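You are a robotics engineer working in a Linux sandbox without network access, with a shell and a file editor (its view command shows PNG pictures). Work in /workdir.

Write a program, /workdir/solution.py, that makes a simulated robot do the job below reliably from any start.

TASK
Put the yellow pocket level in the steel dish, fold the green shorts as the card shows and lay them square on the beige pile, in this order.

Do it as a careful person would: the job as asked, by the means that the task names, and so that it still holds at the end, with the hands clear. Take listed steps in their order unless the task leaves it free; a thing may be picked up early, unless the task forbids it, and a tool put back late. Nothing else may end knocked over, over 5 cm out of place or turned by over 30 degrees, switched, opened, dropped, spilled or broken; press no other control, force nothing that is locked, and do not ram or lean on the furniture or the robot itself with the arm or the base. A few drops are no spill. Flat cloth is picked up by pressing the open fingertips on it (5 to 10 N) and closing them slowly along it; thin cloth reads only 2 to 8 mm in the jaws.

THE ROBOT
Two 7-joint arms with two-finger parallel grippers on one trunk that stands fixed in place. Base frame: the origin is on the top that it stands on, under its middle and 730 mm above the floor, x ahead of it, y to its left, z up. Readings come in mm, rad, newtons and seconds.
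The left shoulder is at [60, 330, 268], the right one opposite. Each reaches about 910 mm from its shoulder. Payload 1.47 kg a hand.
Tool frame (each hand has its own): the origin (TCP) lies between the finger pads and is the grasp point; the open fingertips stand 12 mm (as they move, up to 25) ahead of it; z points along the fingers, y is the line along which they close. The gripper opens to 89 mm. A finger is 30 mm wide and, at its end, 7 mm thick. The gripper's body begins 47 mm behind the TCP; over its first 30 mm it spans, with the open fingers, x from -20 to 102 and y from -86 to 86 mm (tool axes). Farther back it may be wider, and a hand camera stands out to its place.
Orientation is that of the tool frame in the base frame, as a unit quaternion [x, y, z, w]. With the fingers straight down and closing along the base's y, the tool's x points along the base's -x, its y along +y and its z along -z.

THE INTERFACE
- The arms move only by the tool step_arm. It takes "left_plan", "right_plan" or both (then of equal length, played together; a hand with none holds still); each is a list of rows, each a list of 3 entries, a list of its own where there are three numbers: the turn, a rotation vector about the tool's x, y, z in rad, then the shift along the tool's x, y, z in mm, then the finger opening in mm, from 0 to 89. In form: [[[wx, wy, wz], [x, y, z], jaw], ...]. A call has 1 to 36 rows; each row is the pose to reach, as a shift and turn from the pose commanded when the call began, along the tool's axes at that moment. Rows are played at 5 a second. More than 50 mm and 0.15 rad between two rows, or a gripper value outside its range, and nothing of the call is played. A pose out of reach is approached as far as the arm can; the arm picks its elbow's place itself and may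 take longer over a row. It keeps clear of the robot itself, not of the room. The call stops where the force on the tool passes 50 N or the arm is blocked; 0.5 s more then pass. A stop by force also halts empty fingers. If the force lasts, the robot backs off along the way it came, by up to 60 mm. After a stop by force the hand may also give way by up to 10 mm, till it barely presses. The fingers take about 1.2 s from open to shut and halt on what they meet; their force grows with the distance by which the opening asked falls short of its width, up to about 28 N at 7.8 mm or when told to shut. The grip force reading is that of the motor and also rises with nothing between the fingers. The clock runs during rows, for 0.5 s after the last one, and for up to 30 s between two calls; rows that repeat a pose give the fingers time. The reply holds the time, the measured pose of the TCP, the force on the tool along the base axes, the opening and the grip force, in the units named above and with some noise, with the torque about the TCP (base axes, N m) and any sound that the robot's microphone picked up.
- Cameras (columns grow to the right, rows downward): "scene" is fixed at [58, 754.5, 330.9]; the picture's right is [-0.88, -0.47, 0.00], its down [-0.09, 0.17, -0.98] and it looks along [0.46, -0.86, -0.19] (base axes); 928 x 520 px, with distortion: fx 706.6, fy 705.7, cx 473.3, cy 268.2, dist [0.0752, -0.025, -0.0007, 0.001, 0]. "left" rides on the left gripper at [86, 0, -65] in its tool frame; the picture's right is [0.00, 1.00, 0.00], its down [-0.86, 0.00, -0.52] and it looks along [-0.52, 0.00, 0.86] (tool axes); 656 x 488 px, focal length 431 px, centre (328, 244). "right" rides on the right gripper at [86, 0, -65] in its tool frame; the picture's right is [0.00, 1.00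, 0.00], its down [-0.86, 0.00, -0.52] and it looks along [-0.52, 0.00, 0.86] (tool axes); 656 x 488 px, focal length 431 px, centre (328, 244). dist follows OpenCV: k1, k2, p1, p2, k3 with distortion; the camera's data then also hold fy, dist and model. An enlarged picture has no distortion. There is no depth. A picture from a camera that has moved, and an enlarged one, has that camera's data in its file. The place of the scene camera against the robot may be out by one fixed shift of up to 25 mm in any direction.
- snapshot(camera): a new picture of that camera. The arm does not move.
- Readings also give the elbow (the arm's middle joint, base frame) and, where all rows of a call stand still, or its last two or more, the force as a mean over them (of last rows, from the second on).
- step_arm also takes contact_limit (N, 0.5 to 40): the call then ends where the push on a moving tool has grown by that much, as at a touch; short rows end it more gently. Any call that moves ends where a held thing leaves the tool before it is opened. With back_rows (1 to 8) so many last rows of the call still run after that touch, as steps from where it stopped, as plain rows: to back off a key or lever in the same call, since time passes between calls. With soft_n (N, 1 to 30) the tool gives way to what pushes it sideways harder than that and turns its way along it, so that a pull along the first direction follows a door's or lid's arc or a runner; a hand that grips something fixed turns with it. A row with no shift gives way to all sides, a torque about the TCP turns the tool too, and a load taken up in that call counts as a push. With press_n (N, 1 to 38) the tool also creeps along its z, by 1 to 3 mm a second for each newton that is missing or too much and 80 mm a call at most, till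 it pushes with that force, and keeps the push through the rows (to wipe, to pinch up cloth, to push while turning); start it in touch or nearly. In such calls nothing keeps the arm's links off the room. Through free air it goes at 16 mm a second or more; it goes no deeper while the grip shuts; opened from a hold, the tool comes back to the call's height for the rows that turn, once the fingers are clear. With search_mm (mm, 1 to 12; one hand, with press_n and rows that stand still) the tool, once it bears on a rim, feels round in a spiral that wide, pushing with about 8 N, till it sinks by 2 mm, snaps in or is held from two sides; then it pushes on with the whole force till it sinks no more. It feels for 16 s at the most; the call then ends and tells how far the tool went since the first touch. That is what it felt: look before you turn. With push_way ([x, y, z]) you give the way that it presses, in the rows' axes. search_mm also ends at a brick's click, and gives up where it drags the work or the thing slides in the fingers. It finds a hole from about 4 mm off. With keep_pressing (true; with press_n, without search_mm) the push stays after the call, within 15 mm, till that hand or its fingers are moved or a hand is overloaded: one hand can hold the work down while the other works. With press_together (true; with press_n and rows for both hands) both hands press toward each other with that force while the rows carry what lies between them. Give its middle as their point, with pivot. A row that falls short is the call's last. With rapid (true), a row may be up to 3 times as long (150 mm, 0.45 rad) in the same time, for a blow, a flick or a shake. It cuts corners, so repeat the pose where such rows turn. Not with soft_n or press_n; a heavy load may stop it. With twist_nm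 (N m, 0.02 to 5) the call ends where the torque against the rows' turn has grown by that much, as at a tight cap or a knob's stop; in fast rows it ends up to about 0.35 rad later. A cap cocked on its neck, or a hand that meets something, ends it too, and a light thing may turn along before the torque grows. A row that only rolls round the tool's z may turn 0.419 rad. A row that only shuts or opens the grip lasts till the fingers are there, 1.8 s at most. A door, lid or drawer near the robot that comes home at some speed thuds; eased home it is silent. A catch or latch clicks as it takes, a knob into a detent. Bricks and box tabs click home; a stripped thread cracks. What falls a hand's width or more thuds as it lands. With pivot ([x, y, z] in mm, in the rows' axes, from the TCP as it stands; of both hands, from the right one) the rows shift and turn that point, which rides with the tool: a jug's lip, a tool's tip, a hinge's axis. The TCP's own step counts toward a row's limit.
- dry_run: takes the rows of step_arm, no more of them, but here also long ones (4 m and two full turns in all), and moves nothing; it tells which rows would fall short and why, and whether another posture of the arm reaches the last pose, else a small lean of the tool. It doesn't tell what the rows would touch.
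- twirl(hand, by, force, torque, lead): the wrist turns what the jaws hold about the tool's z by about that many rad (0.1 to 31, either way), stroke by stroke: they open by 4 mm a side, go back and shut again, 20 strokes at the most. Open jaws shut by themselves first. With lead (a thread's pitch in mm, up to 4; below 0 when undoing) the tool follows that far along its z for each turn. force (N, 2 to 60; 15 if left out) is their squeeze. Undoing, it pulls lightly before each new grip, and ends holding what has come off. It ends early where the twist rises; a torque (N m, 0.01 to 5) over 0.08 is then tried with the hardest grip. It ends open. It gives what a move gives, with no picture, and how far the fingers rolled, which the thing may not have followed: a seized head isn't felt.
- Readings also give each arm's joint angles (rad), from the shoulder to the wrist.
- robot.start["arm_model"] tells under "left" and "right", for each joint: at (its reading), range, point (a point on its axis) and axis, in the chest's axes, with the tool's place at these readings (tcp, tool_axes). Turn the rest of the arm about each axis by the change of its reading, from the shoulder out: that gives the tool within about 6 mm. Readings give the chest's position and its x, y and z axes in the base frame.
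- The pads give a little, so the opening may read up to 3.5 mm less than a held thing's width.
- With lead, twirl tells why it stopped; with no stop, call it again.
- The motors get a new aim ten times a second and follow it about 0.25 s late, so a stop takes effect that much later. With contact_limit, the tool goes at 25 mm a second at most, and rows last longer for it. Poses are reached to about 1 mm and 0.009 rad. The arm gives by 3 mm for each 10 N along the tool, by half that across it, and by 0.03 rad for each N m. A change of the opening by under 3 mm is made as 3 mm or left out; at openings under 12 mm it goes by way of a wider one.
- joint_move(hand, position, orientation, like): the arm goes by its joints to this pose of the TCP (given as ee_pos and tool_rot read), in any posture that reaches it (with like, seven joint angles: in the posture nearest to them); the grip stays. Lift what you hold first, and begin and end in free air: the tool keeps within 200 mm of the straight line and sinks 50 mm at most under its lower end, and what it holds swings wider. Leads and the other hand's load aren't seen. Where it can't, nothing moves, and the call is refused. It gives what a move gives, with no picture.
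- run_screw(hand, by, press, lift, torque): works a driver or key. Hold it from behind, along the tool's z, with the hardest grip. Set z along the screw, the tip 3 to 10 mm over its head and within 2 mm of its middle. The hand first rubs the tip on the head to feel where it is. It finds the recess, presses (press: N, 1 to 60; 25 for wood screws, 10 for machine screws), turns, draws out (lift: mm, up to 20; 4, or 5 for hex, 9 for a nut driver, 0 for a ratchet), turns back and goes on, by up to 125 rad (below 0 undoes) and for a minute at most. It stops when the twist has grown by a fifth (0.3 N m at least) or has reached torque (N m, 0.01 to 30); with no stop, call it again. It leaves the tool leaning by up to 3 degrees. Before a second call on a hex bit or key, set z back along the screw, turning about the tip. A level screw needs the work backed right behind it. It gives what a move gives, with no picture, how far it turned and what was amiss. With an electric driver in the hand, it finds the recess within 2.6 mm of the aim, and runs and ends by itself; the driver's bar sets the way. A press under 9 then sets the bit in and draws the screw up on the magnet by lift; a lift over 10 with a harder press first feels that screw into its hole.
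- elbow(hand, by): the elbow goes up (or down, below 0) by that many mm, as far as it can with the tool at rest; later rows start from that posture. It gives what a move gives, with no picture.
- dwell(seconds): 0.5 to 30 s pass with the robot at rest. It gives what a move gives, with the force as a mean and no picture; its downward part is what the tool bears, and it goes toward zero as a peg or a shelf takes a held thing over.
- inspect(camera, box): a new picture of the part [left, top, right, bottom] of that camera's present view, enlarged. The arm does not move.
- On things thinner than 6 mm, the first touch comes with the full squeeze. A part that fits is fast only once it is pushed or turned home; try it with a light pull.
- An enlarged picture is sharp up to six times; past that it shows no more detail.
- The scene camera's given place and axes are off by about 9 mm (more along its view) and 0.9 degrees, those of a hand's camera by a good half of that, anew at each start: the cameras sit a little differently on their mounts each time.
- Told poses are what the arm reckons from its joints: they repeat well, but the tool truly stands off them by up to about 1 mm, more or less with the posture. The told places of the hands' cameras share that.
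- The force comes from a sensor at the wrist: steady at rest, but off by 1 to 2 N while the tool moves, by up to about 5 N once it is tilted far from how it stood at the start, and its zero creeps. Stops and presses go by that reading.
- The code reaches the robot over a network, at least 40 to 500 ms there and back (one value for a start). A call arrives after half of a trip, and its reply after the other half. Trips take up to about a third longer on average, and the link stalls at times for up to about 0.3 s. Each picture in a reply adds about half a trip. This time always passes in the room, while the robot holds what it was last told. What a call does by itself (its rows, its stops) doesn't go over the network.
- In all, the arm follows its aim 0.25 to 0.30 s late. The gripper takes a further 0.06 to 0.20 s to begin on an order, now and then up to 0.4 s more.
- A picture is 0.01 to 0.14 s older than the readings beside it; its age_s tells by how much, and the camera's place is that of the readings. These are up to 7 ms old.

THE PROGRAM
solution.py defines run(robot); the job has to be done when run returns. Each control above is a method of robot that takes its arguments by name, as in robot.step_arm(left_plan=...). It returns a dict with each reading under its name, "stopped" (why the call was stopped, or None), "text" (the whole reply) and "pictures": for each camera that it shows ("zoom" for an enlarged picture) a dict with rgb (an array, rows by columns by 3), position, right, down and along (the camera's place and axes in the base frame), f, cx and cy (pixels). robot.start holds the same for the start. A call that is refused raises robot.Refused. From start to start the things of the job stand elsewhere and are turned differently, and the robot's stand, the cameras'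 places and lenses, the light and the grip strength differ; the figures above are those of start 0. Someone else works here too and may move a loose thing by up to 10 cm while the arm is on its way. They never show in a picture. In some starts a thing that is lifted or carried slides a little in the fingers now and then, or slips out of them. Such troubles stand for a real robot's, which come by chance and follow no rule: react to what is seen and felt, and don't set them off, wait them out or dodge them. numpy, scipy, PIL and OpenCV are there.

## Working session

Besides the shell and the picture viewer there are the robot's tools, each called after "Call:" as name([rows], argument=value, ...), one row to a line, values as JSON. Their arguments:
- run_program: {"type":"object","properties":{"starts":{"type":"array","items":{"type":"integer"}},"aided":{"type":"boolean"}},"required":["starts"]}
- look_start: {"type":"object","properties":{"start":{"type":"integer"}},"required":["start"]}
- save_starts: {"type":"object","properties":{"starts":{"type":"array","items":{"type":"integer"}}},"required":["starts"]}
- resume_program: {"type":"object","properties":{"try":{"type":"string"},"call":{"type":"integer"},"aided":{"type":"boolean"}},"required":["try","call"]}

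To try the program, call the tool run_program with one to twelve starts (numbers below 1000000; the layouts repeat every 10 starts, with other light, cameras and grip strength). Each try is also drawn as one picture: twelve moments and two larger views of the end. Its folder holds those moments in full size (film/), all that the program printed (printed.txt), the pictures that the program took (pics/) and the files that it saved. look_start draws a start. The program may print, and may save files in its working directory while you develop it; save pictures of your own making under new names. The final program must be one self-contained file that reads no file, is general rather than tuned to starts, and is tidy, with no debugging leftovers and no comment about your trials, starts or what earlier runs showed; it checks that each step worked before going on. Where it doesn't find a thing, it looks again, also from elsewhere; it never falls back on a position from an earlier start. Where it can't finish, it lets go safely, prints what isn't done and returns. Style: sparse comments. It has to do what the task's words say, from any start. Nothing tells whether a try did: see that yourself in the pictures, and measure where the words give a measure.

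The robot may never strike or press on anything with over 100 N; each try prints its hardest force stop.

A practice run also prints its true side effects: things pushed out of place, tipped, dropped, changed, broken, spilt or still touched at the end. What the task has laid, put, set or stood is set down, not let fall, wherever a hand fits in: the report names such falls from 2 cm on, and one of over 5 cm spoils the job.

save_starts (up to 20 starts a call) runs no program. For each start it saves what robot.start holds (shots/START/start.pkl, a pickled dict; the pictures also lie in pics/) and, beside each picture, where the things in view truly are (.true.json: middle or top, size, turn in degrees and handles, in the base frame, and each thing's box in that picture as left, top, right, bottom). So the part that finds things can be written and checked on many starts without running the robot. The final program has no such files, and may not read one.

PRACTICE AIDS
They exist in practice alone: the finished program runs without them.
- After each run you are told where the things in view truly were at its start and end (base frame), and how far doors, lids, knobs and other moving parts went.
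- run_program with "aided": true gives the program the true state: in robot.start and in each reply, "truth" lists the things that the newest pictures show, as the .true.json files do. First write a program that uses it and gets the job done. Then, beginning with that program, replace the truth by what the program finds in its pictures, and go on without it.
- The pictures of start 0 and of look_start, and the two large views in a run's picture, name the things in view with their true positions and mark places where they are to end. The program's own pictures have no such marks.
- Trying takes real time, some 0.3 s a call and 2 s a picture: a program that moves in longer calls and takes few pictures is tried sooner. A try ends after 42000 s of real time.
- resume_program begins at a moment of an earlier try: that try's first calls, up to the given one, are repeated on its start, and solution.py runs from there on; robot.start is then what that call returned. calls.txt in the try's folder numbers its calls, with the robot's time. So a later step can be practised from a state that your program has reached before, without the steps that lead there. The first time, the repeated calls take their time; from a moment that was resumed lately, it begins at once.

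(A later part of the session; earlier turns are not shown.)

View /workdir/tmp/a.png

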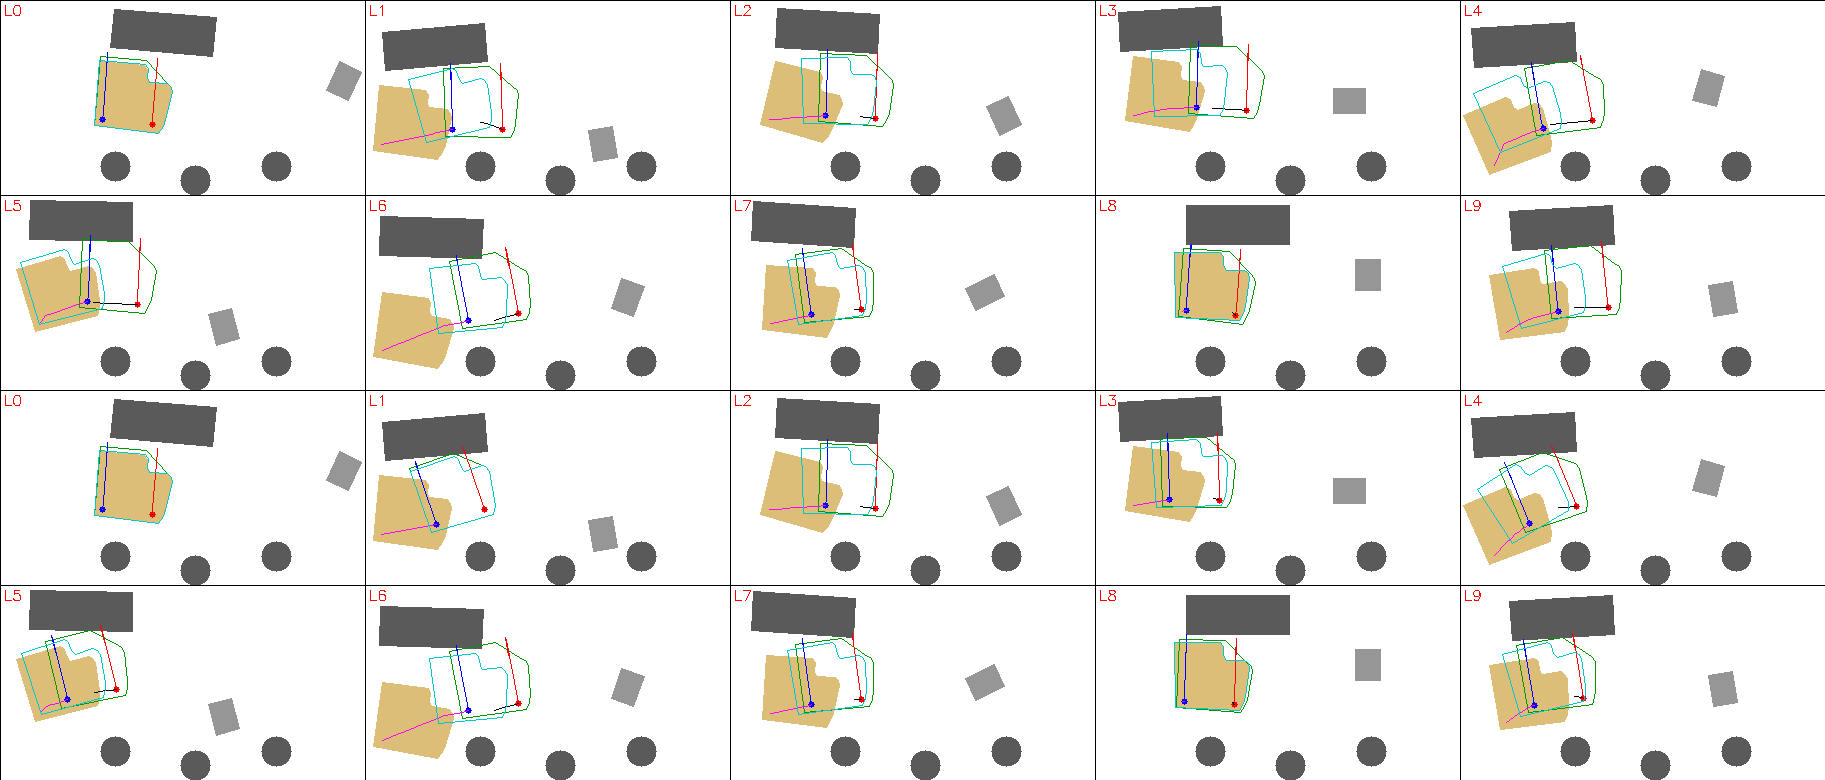

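```bash
cd /workdir; wc -l src/*.py; cat src/e_site.py
```

```text
  137 src/a_geo.py
  158 src/b_see.py
  105 src/c_cloth.py
  233 src/d_arms.py
  192 src/e_site.py
  562 src/f_job.py
    6 src/variants.py
  119 src/z_dev.py
 1512 total


# Room to work

# In a frame of its own: the hands' stations as (x, y, z, heading), the table that the cloth sweeps, and the next grips.
Lay = namedtuple("Lay", "stations cloth then")


def both(x, span, z):
    return {"left": (x, span / 2, z, -90), "right": (x, -span / 2, z, 90)}


def trail_lay(hand):
    s = SIDE[hand]
    stations = [{hand: (0, s * y, z, -s * 90)} for y, z in ((-280, 625), (60, 510), (330, 300))]
    return Lay(stations, [(-50, -s * 200), (50, -s * 200), (110, s * 150), (0, s * 300), (-110, s * 150)],
               {**stations[-1], OTHER[hand]: (0, -s * 90, 30, s * 90)})


def diagonal_lay(hand, span=480):
    s = SIDE[hand]
    stations = [both(-295, span, 520), both(-385, min(span, 450), 500), both(-55, span, 260), both(0, span, 75)]
    return Lay(stations, [(20, s * 260), (-370, s * 190), (-260, -s * 30), (-120, -s * 240), (20, -s * 260)],
               {**stations[-1], hand: (-300, s * 150, 30, 0)})


def hem_lay(span=480):
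    stations = [both(260, span, 540), both(450, span, 490), both(230, span, 380), both(115, min(span, 400), 235), both(80, min(span, 350), 90)]
    return Lay(stations, [(470, 190), (250, 240), (60, 200), (60, -200), (250, -240), (470, -190)], both(425, 310, 30))


def waist_lay(span=315):
    stations = [both(-250, span, 560), both(-460, span, 505), both(-445, span, 478), both(0, span, 34)]
    return Lay(stations, [(30, 178), (-200, 240), (-410, 245), (-435, 0), (-410, -245), (-200, -240), (30, -178)],
               {"left": (-415, -25, 30, 0), "right": (-8, 0, 30, 180)})


def loose_lay(hands):
    stations = [{hand: (x, SIDE[hand] * 130 * (len(hands) - 1), z, -SIDE[hand] * 90) for hand in hands} for x, z in ((-300, 420), (-100, 80))]
    return Lay(stations, waist_lay().cloth, {})


def centre_lay(span=430):
    ramp = V.get("ramp", 100)  #dev
    stations = [{"left": (-span / 2, y, z, 0), "right": (span / 2, y, z - drop, 180)}
                for y, z, drop in ((-150, 380, 60), (-250 - ramp, 345, 80), (-240, 285, 80), (0, 34, 0))]
    return Lay(stations, [(-240, 20), (-220, -240 - ramp), (40, -240 - ramp), (250, -240), (250, 20)],
               {"left": (-18, -6, 30, 90), "right": (-25, -190, 30, 90)})


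def on_fold(right, x=0, z=44):
    """The hands' places on the second fold, with the right one at `right` from the left one."""
    return {hand: (*(FOLD_GRIP + [x, 0] + offset), PILE_TOP + z, 90) for hand, offset in zip(HANDS, (0, right))}


def half_lay(right):
    """Ends with the shorts on the outline FOLDED."""
    stations = [on_fold(right, x, z) for x, z in ((200, 325), (272, 300), (262, 268), (25, 62), (0, 44))]
    return Lay(stations, [*FOLDED, (280, -190), (280, 0)], {})


def over(value, limit, scale):
    return (np.maximum(value - limit, 0) / scale) ** 2


def filled(polygon, step=60):
    hull = cv2.convexHull(np.float32(polygon))[:, 0]
    grid = grid_about(middle(hull), 420, step).reshape(-1, 2)
    return np.vstack([hull, resampled(hull, step), grid[inside(hull, grid)]])


def turned(vectors, yaws):
    c, s = np.cos(np.radians(yaws)), np.sin(np.radians(yaws))
    return np.stack([c * vectors[..., 0] - s * vectors[..., 1], s * vectors[..., 0] + c * vectors[..., 1]], -1)


def placed(origins, yaws, local):
    """Local points in each of many frames."""
    return origins[:, None] + turned(np.atleast_2d(local), yaws[:, None])


def dragged(yaws, start, end, steps=5):
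    """Origins and directions of the folded shorts as they trail behind the left hand."""
    lever, shift = FOLD_GRIP - DRAG_CENTRE, (end - start) / steps
    pivot = lever / (lever @ lever + DRAG_GYRATION ** 2)
    track = [(start - turned(FOLD_GRIP, yaws), yaws)]
    for k in range(1, steps + 1):
        arm = turned(pivot, yaws)
        yaws = yaws + np.degrees(arm[:, 0] * shift[:, 1] - arm[:, 1] * shift[:, 0])
        track.append((start + k * shift - turned(FOLD_GRIP, yaws), yaws))
    return track


def ranked(origins, yaws, cost, count=6):
    """The numbers of the cheapest frames that differ from each other."""
    for _ in range(count):
        best = np.argmin(cost)
        log("   place", origins[best], "%.0f" % yaws[best], "cost %.1f" % cost.min())  #dev
        yield best
        cost = np.where((norm(origins - origins[best]) < 35) & (np.abs(yaws - yaws[best]) < 12), np.inf, cost)


class Site:
    """What stands on the table, and what it costs to bring cloth or hands near it."""

    def __init__(self, chain, card, dish, pile):
        self.chain, self.card, self.dish, self.pile = chain, card, dish, pile

    def off_pile(self, points):
        low, high = FOLDED.min(0), FOLDED.max(0)
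        return Frame(self.pile.out((low + high) / 2), self.pile.yaw).beyond(points, high - low)

    def floor(self, xy):
        return PILE_TOP if self.off_pile(xy) < 30 else DISH[2] if self.dish.beyond(xy, DISH) < 35 else 0.0

    def clear(self, xy):
        """Whether a hand can go down there."""
        return (xy[0] < WORK_DEPTH + 45 and self.card.beyond(xy, CARD) > 35 and self.dish.beyond(xy, DISH) > 25 and norm(xy) > 115
                and all(norm(xy - chain.shoulder[:2]) > 125 for chain in self.chain.values()))

    def hindrance(self, points, mind_pile=True):
        cost = over(-self.card.beyond(points, CARD), -15, 8) + over(points[..., 0], WORK_DEPTH + 70, 10)
        cost += over(-self.dish.beyond(points, DISH), -15, 25) + mind_pile * over(-self.off_pile(points), 0, 50)
        cost += over(-points[..., 1], max(370, 70 - self.dish.origin[1]), 25)
        for post in (np.zeros(2), *(chain.shoulder[:2] for chain in self.chain.values())):
            cost += over(-norm(points - post), -70, 20) + over(-norm(points - post), -150, 120)
        return cost.max(-1) + 3 * cost.mean(-1)

    def effort(self, origins, yaws, station, aloof=235, tilt=18):
        places = {hand: placed(origins, yaws, entry)[:, 0] for hand, entry in station.items()}
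        cost = np.zeros(len(origins))
        for hand, (_, _, z, heading) in station.items():
            chain, xy = self.chain[hand], places[hand]
            out = xy - chain.shoulder[:2]
            reach = norm(out) + 1e-6
            p = np.c_[xy, np.full(len(xy), z)]
            upright = chain.excess(p, DOWN)
            lean = np.sign(upright) * np.radians(tilt + z / 25)
            leaning = chain.excess(p, np.c_[out * (np.sin(lean) / reach)[:, None], -np.cos(lean)])
            cost += over(np.abs(upright), 0, 25 + z / 5)
            cost += over(leaning * np.sign(upright), 0, 6)
            cost += over(xy[:, 0], WORK_DEPTH, 5) + over(-xy[:, 0], -60, 6) + over(-reach, -140, 6)
            cost += over(-norm(xy), -130, 6) + over(-norm(xy - self.chain[OTHER[hand]].shoulder[:2]), -aloof, 10)
            cost += over(np.abs(yaws + heading - chain.bearing(xy)), 160, 2)
            if z < SAFE:
                cost += over(-self.card.beyond(xy, CARD), -75, 6)
            if z < 40:
                cost += over(-self.dish.beyond(xy, DISH), -70, 8) + over(-self.off_pile(xy), -45, 15)
            for other, room in ((self.chain[OTHER[hand]].shoulder[:2], 120), (places.get(OTHER[hand]), 175)):
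                if other is not None:
                    other = other - chain.shoulder[:2]
                    nearest = np.clip((other * out).sum(1) / reach ** 2, 0, 1)[:, None] * out
                    cost += over(-norm(other - nearest), -room, room / 25)
        return cost

    def strain(self, hand, xy, heading=None):
        """The effort of one grip on the table."""
        heading = self.chain[hand].bearing(xy) if heading is None else heading
        return self.effort(xy[None], np.zeros(1), {hand: (0, 0, 50, heading)})[0]

    def cost(self, lay, origins, yaws):
        return (sum(self.effort(origins, yaws, station) for station in (*lay.stations, lay.then))
                + self.hindrance(placed(origins, yaws, filled(lay.cloth))))

    def places(self, lay):
        """Frames in which a lay has room, the best first."""
        x, y, yaws = np.mgrid[20:WORK_DEPTH + 1:15, -480:400:15, -48:49:8].reshape(3, -1)
        origins = np.c_[x, y]
        keep = np.argsort(sum(self.effort(origins, yaws, station) for station in (lay.then, lay.stations[1], lay.stations[-1])))[:5000]
        origins, yaws = origins[keep], yaws[keep]
        return (Frame(origins[i], yaws[i]) for i in ranked(origins, yaws, self.cost(lay, origins, yaws) + (yaws / 40) ** 2))

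    def tracks(self, lay):
        """Ways from where the last fold can be laid down to the top of the pile, the best first.

        Each is two lists of frames: both hands draw the shorts through the first, the left hand alone through the second.
        """
        rng, count = np.random.default_rng(0), 15000
        end, pulls = self.pile.out(FOLD_GRIP), np.radians(self.pile.yaw + rng.uniform(105, 165, count))
        lengths = np.maximum(rng.uniform(-200, 280, count), 0)
        alone = dragged(np.full(count, self.pile.yaw), np.tile(end, (count, 1)), end - lengths[:, None] * np.c_[np.cos(pulls), np.sin(pulls)])[::-1]
        origins, yaws = alone[0]
        shifts = rng.uniform([0, -260, -20], [170, 0, 20], (count, 3)) * np.maximum(rng.uniform(-0.2, 1, (count, 1)), 0)
        together = [(origins + part * turned(shifts[:, :2], yaws), yaws + part * shifts[:, 2]) for part in np.linspace(1, 0, 5)]
        forced = dragged(together[0][1], *(placed(*together[i], FOLD_GRIP)[:, 0] for i in (0, -1)))[-1][1] - yaws
        cost = sum(self.effort(*together[0], station, 150, V.get("lean", 26)) for station in lay.stations)
        cost += sum(self.effort(*state, lay.stations[-1], 150, 26) for state in together[2::2])
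        cost += np.max([self.hindrance(placed(*state, filled(lay.cloth)), False) for state in together[::2] + alone[3:4]], axis=0)
        cost += (forced / V.get("forced", 10)) ** 2 + ((yaws - self.pile.yaw) / 6) ** 2 + (norm(shifts) + 2 * lengths) / 80
        for i in ranked(*together[0], cost):
            log("   track forced %.0f alone %.0f" % (forced[i], lengths[i]), "shift", shifts[i])  #dev
            yield [[Frame(origins[i], yaws[i]) for origins, yaws in part] for part in (together, alone)]
```

```bash
cd /workdir; cat src/f_job.py
```

```text
# The job

Grip = namedtuple("Grip", "point heading jaw")
SURVEY = (("right", (300, -330)), ("left", (330, 80)), ("left", (300, 560)))
SEARCH = (("right", (200, -200)), ("right", (260, -580)), ("left", (430, 330)), ("left", (200, 680)), ("right", (440, -120)))


def fingertips(jaw):
    """How far the fingertips stand ahead of the TCP."""
    return 25 - 13 * (jaw / OPEN) ** 2


def at_edge(frame, point, z, tilt, gap):
    """The pose of a hand that leans outward over the shorts' left edge, with its inner fingertip at a point of theirs."""
    R = swung(tool(frame.yaw), way(frame.yaw - 90), tilt)
    return at(frame.out(point), z) - fingertips(gap) * R[:, 2] - gap / 2 * R[:, 1], R


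def astride(frame, point, z, step, jaw):
    """The same, with the outer fingertip lower by `step`."""
    gap = max(jaw, 22)
    return *at_edge(frame, point, z, np.degrees(np.arcsin(step / (gap + 7))), gap), jaw


def heap_middle(view):
    heap = shorts_in(view, 30)
    return None if heap is None else middle(heap)


def level_middle(view):
    level = find_level(view)
    return level and level.origin


class Job:
    def __init__(self, robot):
        self.arms = Arms(robot)
        self.site = self.level = self.shorts_at = self.view = None

    def travel(self, goal):
        """Parks the idle hand and takes the others to their goals."""
        idle = {hand: parking(hand) for hand in HANDS if hand not in goal and not self.arms.holds(hand)}
        self.arms.travel({**idle, **goal})

    def look_down(self, xy, hand=None, height=660, heading=0):
        hand = hand or ("left" if xy[1] > -110 else "right")
        self.travel({hand: (*aimed(at(xy, height), heading), OPEN)})
        self.view = self.arms.look(hand)
        return self.view

    def calibrate(self, hand, xy, locate):
        """Finds how a camera sits on its mount, from one thing seen with the hand turned two ways."""
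        views = [self.look_down(xy, hand, 580, heading) for heading in (-SIDE[hand] * 90, 0)]
        places = [locate(view) for view in views]
        if all(place is not None for place in places):
            shift = np.linalg.solve((views[0].R[:2, :2] - views[1].R[:2, :2]).T, places[1] - places[0])
            log("calibrate", hand, shift, places, [v.pos for v in views])  #dev
            if norm(shift) < 18:
                self.arms.camera_shift[hand] += shift

    def survey(self):
        views, card, dish, pile = [], None, None, None
        for hand, xy in SURVEY + SEARCH:
            view = self.look_down(xy, hand)
            views.append(view)
            self.level = self.level or find_level(view)
            pile = pile or find_pile(view)
            dish = dish or find_dish(view, xy, 330)
            if self.shorts_at is None:
                self.shorts_at = heap_middle(view)
            if len(views) >= len(SURVEY):
                card = card or find_card(views[1:])
            if card and dish and pile and self.level and self.shorts_at is not None:
                break
        log("survey", *map(fs, (card, dish, pile, self.level)), self.shorts_at)  #dev
        if not (card and dish and pile):
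            raise Trouble("the card, the dish and the pile were not all found")
        self.site = Site(self.arms.chain, card, dish, pile)
        if self.shorts_at is not None:
            self.calibrate("left", np.clip(self.shorts_at, [310, 0], [380, 200]), heap_middle)
        if self.level:
            self.calibrate("right", np.clip(self.level.origin, [290, -450], [400, -150]), level_middle)

    # The level

    def seek(self, find, near, height):
        """Looks for a thing where it was last seen, then all over the table."""
        spots = [(None, np.maximum(near.origin, [260, -900]), height)] if near else []
        for hand, xy, z in spots + [(hand, xy, 660) for hand, xy in SURVEY[:2] + SEARCH]:
            found = find(self.look_down(xy, hand, z), xy)
            if found:
                return found
        return None

    def level_is_in(self):
        dish = self.seek(lambda view, xy: find_dish(view, xy, 260), self.site.dish, 470)
        if not dish:
            raise Trouble("the dish is not to be seen")
        self.site.dish = dish
        self.level = find_level(self.view) or self.seek(lambda view, xy: find_level(view), self.level, 470)
        if not self.level:
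            raise Trouble("the level is not to be seen")
        ends = self.level.out([[32, 0], [-32, 0]])
        log("level", fs(self.level), "dish", fs(dish), dish.beyond(ends, DISH)); tr(self, "level", "dish")  #dev
        return (dish.beyond(ends, DISH) < -2).all()

    def level_grip(self, heading):
        """The grip nearest the level's middle with both fingers on its side of the dish's rim, and the height for it."""
        level, dish = self.level, self.site.dish
        heading = min((level.yaw, level.yaw + 180), key=lambda h: abs(wrap(h - heading)))
        outside = np.sign(dish.beyond(level.origin, DISH))
        best = 6.0, Grip(level.origin, heading, 44), 47.0
        for shift in (0, 12, -12, 24, -24):
            for jaw in (48, 32):
                pads = [(shift + x, side * (jaw / 2 + y)) for x in (-15, 0, 15) for y in (0, 7) for side in (1, -1)]
                room = min((outside * dish.beyond(level.out(pads), DISH)).min(), 14) + 0.1 * (jaw - abs(shift))
                if room > best[0]:
                    best = room, Grip(level.out([shift, 0]), heading, jaw), 29.0
        return best[1:]

    def level_way(self, hand, grip, z):
        """The goals that lift the level, carry it over the dish and set it down."""
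        dish, shift = self.site.dish, (grip.point - self.level.origin) @ way(grip.heading)
        headings = sorted(dish.yaw + np.array([0, 180, 90, -90]),
                          key=lambda h: abs(self.arms.chain[hand].spin(dish.origin, h)) + 400 * abs(way(h) @ dish.axes[1]))
        held = self.arms.chain[hand].leaning(at(grip.point, z), tool(grip.heading))
        for heading in headings:
            spot, R = dish.origin + shift * way(heading), turn("z", heading - grip.heading) @ held
            goals = [{hand: (at(grip.point, z + 51), held)}, {hand: (at(spot, z + 51), R)}, {hand: (at(spot, z + 3),)}]
            if self.arms.reaches({hand: (at(grip.point, z), tool(grip.heading))}, *goals):
                return goals
        raise Trouble("the hand can't take the level to the dish")

    def over_level(self):
        """Brings a hand over the level from where it can take it to the dish."""
        chains, level = self.arms.chain, self.level
        for hand in sorted(HANDS, key=lambda h: max(norm(f.origin - chains[h].shoulder[:2]) for f in (level, self.site.dish))):
            for heading in sorted((level.yaw, level.yaw + 180), key=lambda h: abs(chains[hand].spin(level.origin, h))):
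                grip, z = self.level_grip(heading)
                with suppress(Trouble):
                    self.hover({hand: grip._replace(jaw=OPEN)}, 130)
                    self.level_way(hand, grip, z)
                    return hand, heading
        raise Trouble("no hand reaches the level")

    def move_level(self, slack):
        """Takes the level to the dish, or back again if it comes to rest on the rim."""
        arms = self.arms
        for _ in range(4):
            hand, heading = self.over_level()
            seen, before = find_level(arms.look(hand)), self.level
            if not seen:
                return
            self.level = seen
            if norm(seen.origin - before.origin) < 20:
                break
        grip, z = self.level_grip(heading)
        lift, across, down = self.level_way(hand, grip, z)
        if not arms.go({hand: (at(grip.point, 64), tool(grip.heading), grip.jaw)}, hold=1):
            return
        arms.lower(hand, z, 6)
        if arms.pos(hand)[2] < z + 8:
            arms.go({hand: (None, None, 0)}, hold=1)
        note(self, "level gripped")  #dev
        if 12 < arms.gap(hand) < 38 and arms.holds(hand):
            arms.go(lift, across, step=30, hold=1)
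            if arms.gap(hand) > 12:
                arms.lower(hand, down[hand][0][2], 4)
            if arms.gap(hand) > 12 and arms.pos(hand)[2] > z + 13 + slack:
                arms.go(across, lift, step=30, hold=1)
                arms.lower(hand, z, 4)
            self.level = Frame(arms.pos(hand), 0)
        note(self, "level carried")  #dev
        arms.go({hand: (None, None, max(arms.gap(hand), 18) + 14)}, {hand: (arms.pos(hand) + [0, 0, 60],)})

    def put_level(self):
        for slack in (0, 0, 5, 10, 10, 10):
            if self.level_is_in():
                return
            self.move_level(slack)
        if not self.level_is_in():
            raise Trouble("the level won't go into the dish")

    # Handling cloth

    def hover(self, grips, height=170):
        self.travel({hand: (at(grip.point, height), tool(grip.heading), grip.jaw) for hand, grip in grips.items()})
        if not self.arms.ready_for({hand: (at(grip.point, self.site.floor(grip.point) + 28),) for hand, grip in grips.items()}):
            raise Trouble("the hands can't get down to their grips")

    def hover_any(self, choices, height=170):
        """Goes to the first of several sets of grips that the hands can get to."""
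        for grips in choices:
            with suppress(Trouble):
                self.hover(grips, height)
                return grips
        raise Trouble("the hands can't get to their grips")

    def touch(self, grips, press, thick=0):
        """Sets the fingertips down on cloth."""
        arms = self.arms
        low = {hand: (at(g.point, self.site.floor(g.point) + fingertips(g.jaw) + 11 + thick), tool(g.heading), g.jaw) for hand, g in grips.items()}
        arms.go({hand: (p + [0, 0, 48], R, jaw) for hand, (p, R, jaw) in low.items()}, low)
        self.bear(list(grips), press)

    def bear(self, hands, press, share=0.6):
        arms = self.arms
        if GHOST: return  #dev
        for _ in range(3):
            arms.play({hand: [(*arms.told[hand], arms.jaw[hand])] * 3 for hand in hands}, press_n=press)
            note(self, "touch")  #dev
            if all(arms.force(hand)[2] > share * press for hand in hands):
                break

    def pinch(self, grips, press=8, thick=0):
        arms = self.arms
        for _ in range(2):
            self.touch(grips, press, thick)
            rows = {}
            for hand, grip in grips.items():
                p, R = arms.told[hand]
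                jaws = [*np.linspace(grip.jaw, 14, 8)[1:], 0, 0, 0]
                rows[hand] = [(p + 0.6 * (k % 2 == 0) * R[:, 0], R, jaw) for k, jaw in enumerate(jaws)]
            if GHOST: arms.play(rows); return  #dev
            arms.play(rows, press_n=press)
            note(self, "pinched")  #dev
            grips = {hand: grip for hand, grip in grips.items() if not arms.holds(hand)}
            if not grips:
                return
            arms.go({hand: (arms.pos(hand) + [0, 0, 45],) for hand in grips})
            grips = {hand: grip._replace(jaw=min(grip.jaw + 14, OPEN)) for hand, grip in grips.items()}
            press += 2
        raise Trouble("the fingers caught no cloth")

    def handiest(self, grip):
        """A grip for either hand and either way round, the easiest first."""
        choices = []
        for hand in HANDS:
            chain = self.arms.chain[hand]
            for spin in (chain.spin(grip.point, grip.heading + flip) for flip in (0, 180)):
                heading = chain.bearing(grip.point) + spin
                choices.append((self.site.strain(hand, grip.point, heading) + abs(spin) / 200, {hand: grip._replace(heading=heading)}))
        return [grips for _, grips in sorted(choices, key=lambda choice: choice[0])]

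    def stroke(self, grip, shift, press, by=0.0, thick=0):
        """Slides cloth along under the fingertips."""
        arms = self.arms
        (hand, grip), = self.hover_any(self.handiest(grip), 120).items()
        self.touch({hand: grip}, press, thick)
        arms.go({hand: (arms.pos(hand) + at(shift, 0), tool(grip.heading + by))}, step=12, hold=1, **pressing(press))
        note(self, "stroked")  #dev
        arms.go({hand: (arms.pos(hand) + [0, 0, 45],)})

    def goals(self, frame, stations):
        arms = self.arms
        goals = [{hand: (at(frame.out(s[:2]), s[2]), tool(frame.yaw + s[3])) for hand, s in station.items()} for station in stations]
        if any(arms.pos(hand)[2] < 100 < goal[0][2] for hand, goal in goals[0].items()):
            goals.insert(0, {hand: (at(arms.pos(hand), max(arms.pos(hand)[2], 115)),) for hand in goals[0]})
        return goals

    def room_for(self, lay, frames=None):
        """The best frame in which the arms can carry out a lay."""
        tried = []
        for frame in frames or self.site.places(lay):
            if self.arms.reaches(*self.goals(frame, lay.stations)):
                return frame
            tried.append(frame)
        return tried[0]

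    def carry(self, frame, stations, step=44):
        arms, goals = self.arms, self.goals(frame, stations)
        reached = arms.go(*goals, step=step, hold=1)
        note(self, "carried")  #dev
        if not all(arms.holds(hand) for hand in stations[0]):
            raise Trouble("the cloth slipped out of the fingers")
        if not reached and any(norm(arms.pos(hand) - goal[0]) > 40 for hand, goal in goals[-1].items()):
            raise Trouble("the hands were held up")

    def spacing(self):
        return norm(self.arms.pos("left") - self.arms.pos("right"))

    def hang_and_lay(self, make_lay, span, most, step):
        """Lifts the cloth with both hands, draws them apart till it is taut, and lays it down."""
        frame = self.room_for(make_lay(most))
        self.carry(frame, make_lay(span).stations[:1])
        while span < most:
            tension = (self.arms.force("right") - self.arms.force("left")) @ unit(self.arms.pos("left") - self.arms.pos("right")) / 2
            if tension > 1.1:
                break
            span = min(span + step, most)
            self.carry(frame, make_lay(span).stations[:1])
        glance(self)  #dev
        self.carry(frame, make_lay(span).stations[1:2], 36)
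        self.carry(frame, make_lay(span).stations[2:], 40)
        return frame

    def release(self, hands, jaw=44):
        arms = self.arms
        arms.go({hand: (None, None, jaw) for hand in hands}, {hand: (arms.pos(hand) - 60 * arms.told[hand][1][:, 2],) for hand in hands}, step=30)

    def let_go(self):
        """Sets down whatever the hands hold, over free table, and lifts them."""
        arms = self.arms
        holding = [hand for hand in HANDS if arms.holds(hand)]
        if holding and self.site and any(arms.pos(hand)[2] > 120 for hand in holding):
            with suppress(Trouble):
                self.travel({})
                self.carry(self.room_for(loose_lay(holding)), loose_lay(holding).stations, 30)
        if holding:
            self.release(holding)
        arms.go({hand: (at(arms.pos(hand), max(arms.pos(hand)[2], SAFE)), None, OPEN) for hand in HANDS})

    def outline_below(self, xy, hand=None, height=680, z=6):
        outline = shorts_in(self.look_down(xy, hand, height), z)
        outline = ghost_outline(self, outline)  #dev
        if outline is None:
            raise Trouble("the shorts are not where they should be")
        return outline

    def whole_outline(self, xy, z=6, height=680):
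        """Looks at the shorts till all of them are in view."""
        for spot in (xy, *(xy for _, xy in SURVEY + SEARCH)):
            for _ in range(3):
                outline = shorts_in(self.look_down(np.clip(spot, [170, -600], [420, 700]), None, height), z)
                outline = ghost_outline(self, outline)  #dev
                if outline is None:
                    break
                self.shorts_at = spot = middle(outline)
                if self.view.shows(outline, z).mean() > 0.97:
                    break
            if outline is not None:
                return outline
        raise Trouble("the shorts are not to be seen")

    # Spreading

    def corner_grips(self, hand, corner):
        """Grips on a corner, the handiest first."""
        point, ahead, behind = corner
        if abs(ahead @ behind) < 0.6:
            grips = [Grip(point + 22 * edge + 18 * side * perp(edge), angle(edge), 54) for edge, side in ((ahead, 1), (behind, -1))]
        else:
            inward = unit(perp(ahead) - perp(behind) + ahead + behind)
            grips = [Grip(point + 27 * inward, angle(inward) + flip, 46) for flip in (0, 180)]
        return sorted(grips, key=lambda grip: abs(self.arms.chain[hand].spin(grip.point, grip.heading)))

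    def closer_look(self, hand, corner):
        outline = shorts_in(self.arms.look(hand), 5, 2000)
        if GHOST: return corner  #dev
        seen = outline is not None and corner_near(outline, corner.point)
        if not seen:
            raise Trouble("the corner is no longer there")
        log("   corner", hand, corner.point, "->", seen.point, "%.0f" % np.degrees(np.arccos(seen.ahead @ seen.behind)))  #dev
        return seen

    def take_corner(self, hand, corner):
        heading = self.hover_any({hand: grip} for grip in self.corner_grips(hand, corner))[hand].heading
        grips = self.corner_grips(hand, self.closer_look(hand, corner))
        self.pinch({hand: min(grips, key=lambda grip: abs(wrap(grip.heading - heading)))})

    def untangle(self, outline):
        """Hanging by one corner brings out the next: from the waist to one hem, then to the other, and back to the waist."""
        site = self.site
        corners = [outermost(outline, direction) for direction in (0, 40, -40, 90, -90, 180)]
        corner = next((c for c in corners if site.clear(c.point)), corners[0])
        hand = "right" if site.strain("right", corner.point) < 12 else "left"
        self.take_corner(hand, corner)
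        for _ in range(3):
            other, side = OTHER[hand], SIDE[hand]
            self.travel({})
            frame = self.room_for(trail_lay(hand))
            self.carry(frame, trail_lay(hand).stations)
            ghost(self, "T", frame, side)  #dev
            outline = self.outline_below(frame.out([0, -side * 70]), other, 480)
            keep(self, "T", outline)  #dev
            self.take_corner(other, outermost(outline, frame.yaw - side * 90))
            frame = self.hang_and_lay(lambda span: diagonal_lay(hand, span), min(self.spacing(), 480), 480, 40)
            self.release([hand])
            ghost(self, "B", frame, side)  #dev
            outline = self.outline_below(frame.out([-190, side * 40]), hand, 620)
            keep(self, "B", outline)  #dev
            if find_waist(outline, frame.yaw + 180):
                self.release([other])
                return middle(outline)
            corner = outermost(outline, frame.yaw + 180 - side * 30)
            x, y = frame.into(corner.point)
            if x < -160 and side * y > -40 and site.clear(corner.point):
                self.take_corner(hand, corner)
                frame = self.hang_and_lay(hem_lay, min(self.spacing(), 480), 480, 40)
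                self.release(HANDS)
                ghost(self, "H", frame)  #dev
                return frame.out([230, 0])
            hand = other
        raise Trouble("no hem corner came free")

    def waist_grips(self, corners):
        """Grips on the two ends of the waistband, with each camera toward the other hand."""
        chord, grips = unit(corners[1].point - corners[0].point), []
        for corner, edge, side in ((corners[0], corners[0].ahead, 1), (corners[1], corners[1].behind, -1)):
            edge = edge if side * edge @ chord > 0.75 else side * chord
            grips.append(Grip(corner.point + 22 * edge + V.get("winset", 22) * side * perp(edge), angle(edge), 56))
        return grips

    def lay_by_waist(self, corners):
        hands = HANDS if corners[0].point[1] > corners[1].point[1] else HANDS[::-1]
        self.hover(dict(zip(hands, self.waist_grips(corners))))
        corners = [self.closer_look(hand, corner) for hand, corner in zip(hands, corners)]
        self.pinch(dict(zip(hands, self.waist_grips(corners))))
        frame = self.hang_and_lay(waist_lay, min(self.spacing(), 310) - 10, 335, 12)
        self.release(HANDS)
        ghost(self, "C", frame)  #dev
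        return frame

    def spread(self):
        """Returns a frame on the waistband of the flat shorts, and their inner hem corners in it."""
        outline = self.whole_outline(self.shorts_at)
        keep(self, "A", outline)  #dev
        for _ in range(6):
            waist = next(filter(None, (find_waist(outline, direction) for direction in (0, -35, 35, 180))), None)
            if not waist or not all(self.site.clear(corner.point) for corner in waist):
                outline = self.whole_outline(self.untangle(outline))
                keep(self, "H", outline)  #dev
                continue
            frame = self.lay_by_waist(waist)
            outline = self.whole_outline(frame.out([-235, 0]))
            keep(self, "C", outline)  #dev
            waist = find_waist(outline, frame.yaw)
            if waist:
                body = Frame((waist[0].point + waist[1].point) / 2, angle(waist[1].point - waist[0].point) - 90)
                hems = inner_hems(self.view, body)
                hems = ghost_hems(hems)  #dev
                widths = np.abs([span_at(body.into(outline), x) for x in (-200, -330)])
                log("spread", fs(body), "area %.0f" % area(outline), "widths", widths.ravel(), "hems", None if hems is None else hems.ravel())  #dev
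                if hems is not None and area(outline) > 155000 and widths.min() > 150:
                    return body, hems
        raise Trouble("the shorts won't lie flat")

    # Folding

    def leg_on_leg(self, body, hems):
        """Lifts the shorts by their centre line, so that the legs hang together, and lays them down so."""
        for _ in range(2):
            (x_left, y_left), (x_right, y_right) = hems
            if y_left - y_right < 40 and abs(x_left - x_right) < 14:
                break
            side = 1 if x_left > x_right else -1
            if abs(x_left - x_right) < 14:
                side = min((side, -side), key=lambda s: self.site.strain("left", body.out(hems[::s][1] + [24, 0])) // 3)
            short, long = hems[::side]
            start, end = body.out(short + [32, side * 32]), body.out(long + [32, side * 48])
            self.stroke(Grip(start, body.yaw, 20), end - start, V.get("slide", 5))
            self.hover({"left": Grip(body.out(long + [30, 0]), body.yaw, OPEN)}, 210)
            hems = inner_hems(self.arms.look("left"), body, long[1] + side * 8)
            hems = ghost_hems(hems, True); log("   hems", None if hems is None else hems.ravel())  #dev
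            if hems is None:
                raise Trouble("the hems have got out of shape")
        hem = body.out([hems[:, 0].max() + 24, hems[:, 1].mean()])
        grips = {"left": Grip(hem, body.yaw, np.clip(hems[0, 1] - hems[1, 1] + 48, 60, OPEN)), "right": Grip(body.out([-V.get("cinset", 26), 0]), body.yaw + 180, 48)}
        self.hover(grips, 120)
        self.pinch(grips)
        frame = self.hang_and_lay(centre_lay, self.spacing() + 10, 450, 14)
        self.release(HANDS)
        ghost(self, "D", frame)  #dev
        return frame

    def halve(self, frame):
        """Lifts the shorts along the second fold and lays them down with the waist on top."""
        outline = self.whole_outline(frame.out([-10, -110]), 8, 620)
        edge = folded_edge(outline, frame.yaw)
        local = edge.into(outline)
        length, width = -local[:, 0].min(), -span_at(local, -275)[0]
        keep(self, "D", outline); log("leg on leg", fs(edge), "length %.0f width %.0f area %.0f" % (length, width, area(outline)), np.array([span_at(local, x) for x in (-30, -150, -275, -400)]).ravel())  #dev
        if not (440 < length < 535 and 215 < width < 295 and 95000 < area(outline) < 135000):
            raise Trouble("the legs don't lie on each other")
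        left, right = np.array([-V.get("line", 266), -26.0]), np.array([-V.get("line", 266) - V.get("skew", 2), 42 - width])
        grips = {hand: Grip(edge.out(point), edge.yaw + 90, V.get("djaw", 76)) for hand, point in zip(HANDS, (left, right))}
        self.hover(grips, 120)
        self.pinch(grips, 9, 6)
        lay = half_lay(np.array([25, -31]) + right - left)
        frame, stations = self.room_for(lay, self.site.landings()), lay.stations
        self.carry(frame, stations[:2], 36)
        glance(self)  #dev
        self.carry(frame, stations[2:], 40)
        self.release(HANDS)
        ghost(self, "F", frame)  #dev
        return frame

    def folded_pose(self, guess, z):
        outline = self.whole_outline(guess.out(middle(FOLDED)), z, 560)
        frame, miss = fitted(FOLDED, outline, guess)
        frame = Frame(frame.out(box_edges(outline, frame).mean(0)), frame.yaw)
        keep(self, "F", outline, frame.out(FOLDED), self.site.pile.out(FOLDED), z=z); log("folded", fs(frame), "miss %.1f" % miss, "own", np.array(misfit(outline, frame)), "pile", fs(self.site.pile), np.array(misfit(outline, self.site.pile)), "offset", self.site.pile.into(frame.origin), "box", box_edges(outline, frame).ravel(), "on pile", box_edges(outline, self.site.pile).ravel())  #dev
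        if miss > 14:
            raise Trouble("the folded shorts are out of shape")
        return frame, outline

    def scoop(self, frame, point, jaw):
        """Pins the folded shorts with one finger and sweeps the other in along the table, so that it takes every layer."""
        arms, step = self.arms, V.get("h", STACK)
        self.hover({"left": Grip(frame.out(point + [0, jaw / 2]), frame.yaw, jaw)}, 120)
        arms.go({"left": astride(frame, point, step + 45, step, jaw)}, {"left": astride(frame, point, step + 9, step, jaw)})
        self.bear(["left"], 12, 0.75)
        shift = arms.pos("left") - astride(frame, point, step, step, jaw)[0]
        log("   scoop shift", shift)  #dev
        rows = [astride(frame, point, step - 3 * (1 - now / jaw), step, now) for now in (*np.linspace(jaw, 14, 10)[1:], 0, 0, 0)]
        arms.play({"left": [(p + shift, arms.chain["left"].leaning(p, R), now) for p, R, now in rows]}, **pressing(12))
        arms.wanted["left"] = rows[-1][1]
        note(self, "scooped")  #dev
        if not arms.holds("left"):
            raise Trouble("the fingers caught no cloth")

    def pile_up(self, frame):
        arms, site = self.arms, self.site
        site.pile = find_pile(self.look_down(site.pile.out(middle(FOLDED)), "left", 560 + PILE_TOP)) or site.pile
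        frame, outline = self.folded_pose(frame, 12)
        grip, frames = site.drag(frame)
        deep = V.get("deep", 62)
        point = np.array([grip[0], span_at(frame.into(outline), grip[0])[1] - deep])
        self.scoop(frame, point, deep + 8)
        point, gap = point + [0, V.get("over", 4)], arms.gap("left")
        heights = np.interp(range(len(frames)), [0, len(frames) / 2, len(frames) - 1], [V.get("high", 70), V.get("high", 70), 68])
        arms.go(*({"left": at_edge(f, point, z, V.get("tilt", 40), gap)} for f, z in zip(frames[::2], heights[::2])), step=24, hold=1)
        note(self, "dragged"); glance(self)  #dev
        if not arms.holds("left"):
            raise Trouble("the cloth slipped out of the fingers")
        frame = frames[-1]
        if V.get("rel") == "tilt":  #dev
            arms.go({"left": (*at_edge(frame, point, PILE_TOP + 34, 40, 40), 40)}, hold=1)  #dev
            arms.go({"left": (arms.pos("left") + at(40 * way(frame.yaw + 90), 8),)}, {"left": (arms.pos("left") + at(70 * way(frame.yaw + 90), 60),)}, step=20)  #dev
        else:  #dev
         z = PILE_TOP + V.get("iron", 17)
         arms.go({"left": astride(frame, point, z, 13, 0)}, *({"left": astride(frame, point, z, 13, jaw)} for jaw in (30, 42, 54, 66)),
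                {"left": astride(frame, point + [0, deep + 20], z, 13, 66)}, {"left": astride(frame, point + [0, deep + 25], z + 60, 13, 66)}, step=20)
        note(self, "let go")  #dev
        ghost(self, "F", site.pile)  #dev
        frame, outline = self.folded_pose(site.pile, PILE_TOP + 12)
        experiments(self, frame, outline, grip)  #dev

    def fold(self):
        for _ in range(ATTEMPTS):
            try:
                return self.pile_up(self.halve(self.leg_on_leg(*self.spread())))
            except (Trouble, self.arms.robot.Refused) as why:
                print("Starting the shorts over:", why)
                log("TROUBLE", why)  #dev
                self.let_go()
        raise Trouble("the shorts are not folded neatly on the pile")


def run(robot):
    setup(robot)  #dev
    job = Job(robot)
    try:
        job.survey()
        job.put_level()
        job.fold()
        job.put_level()
    except (Trouble, robot.Refused) as why:
        print("Not done:", why)
    job.let_go()
```

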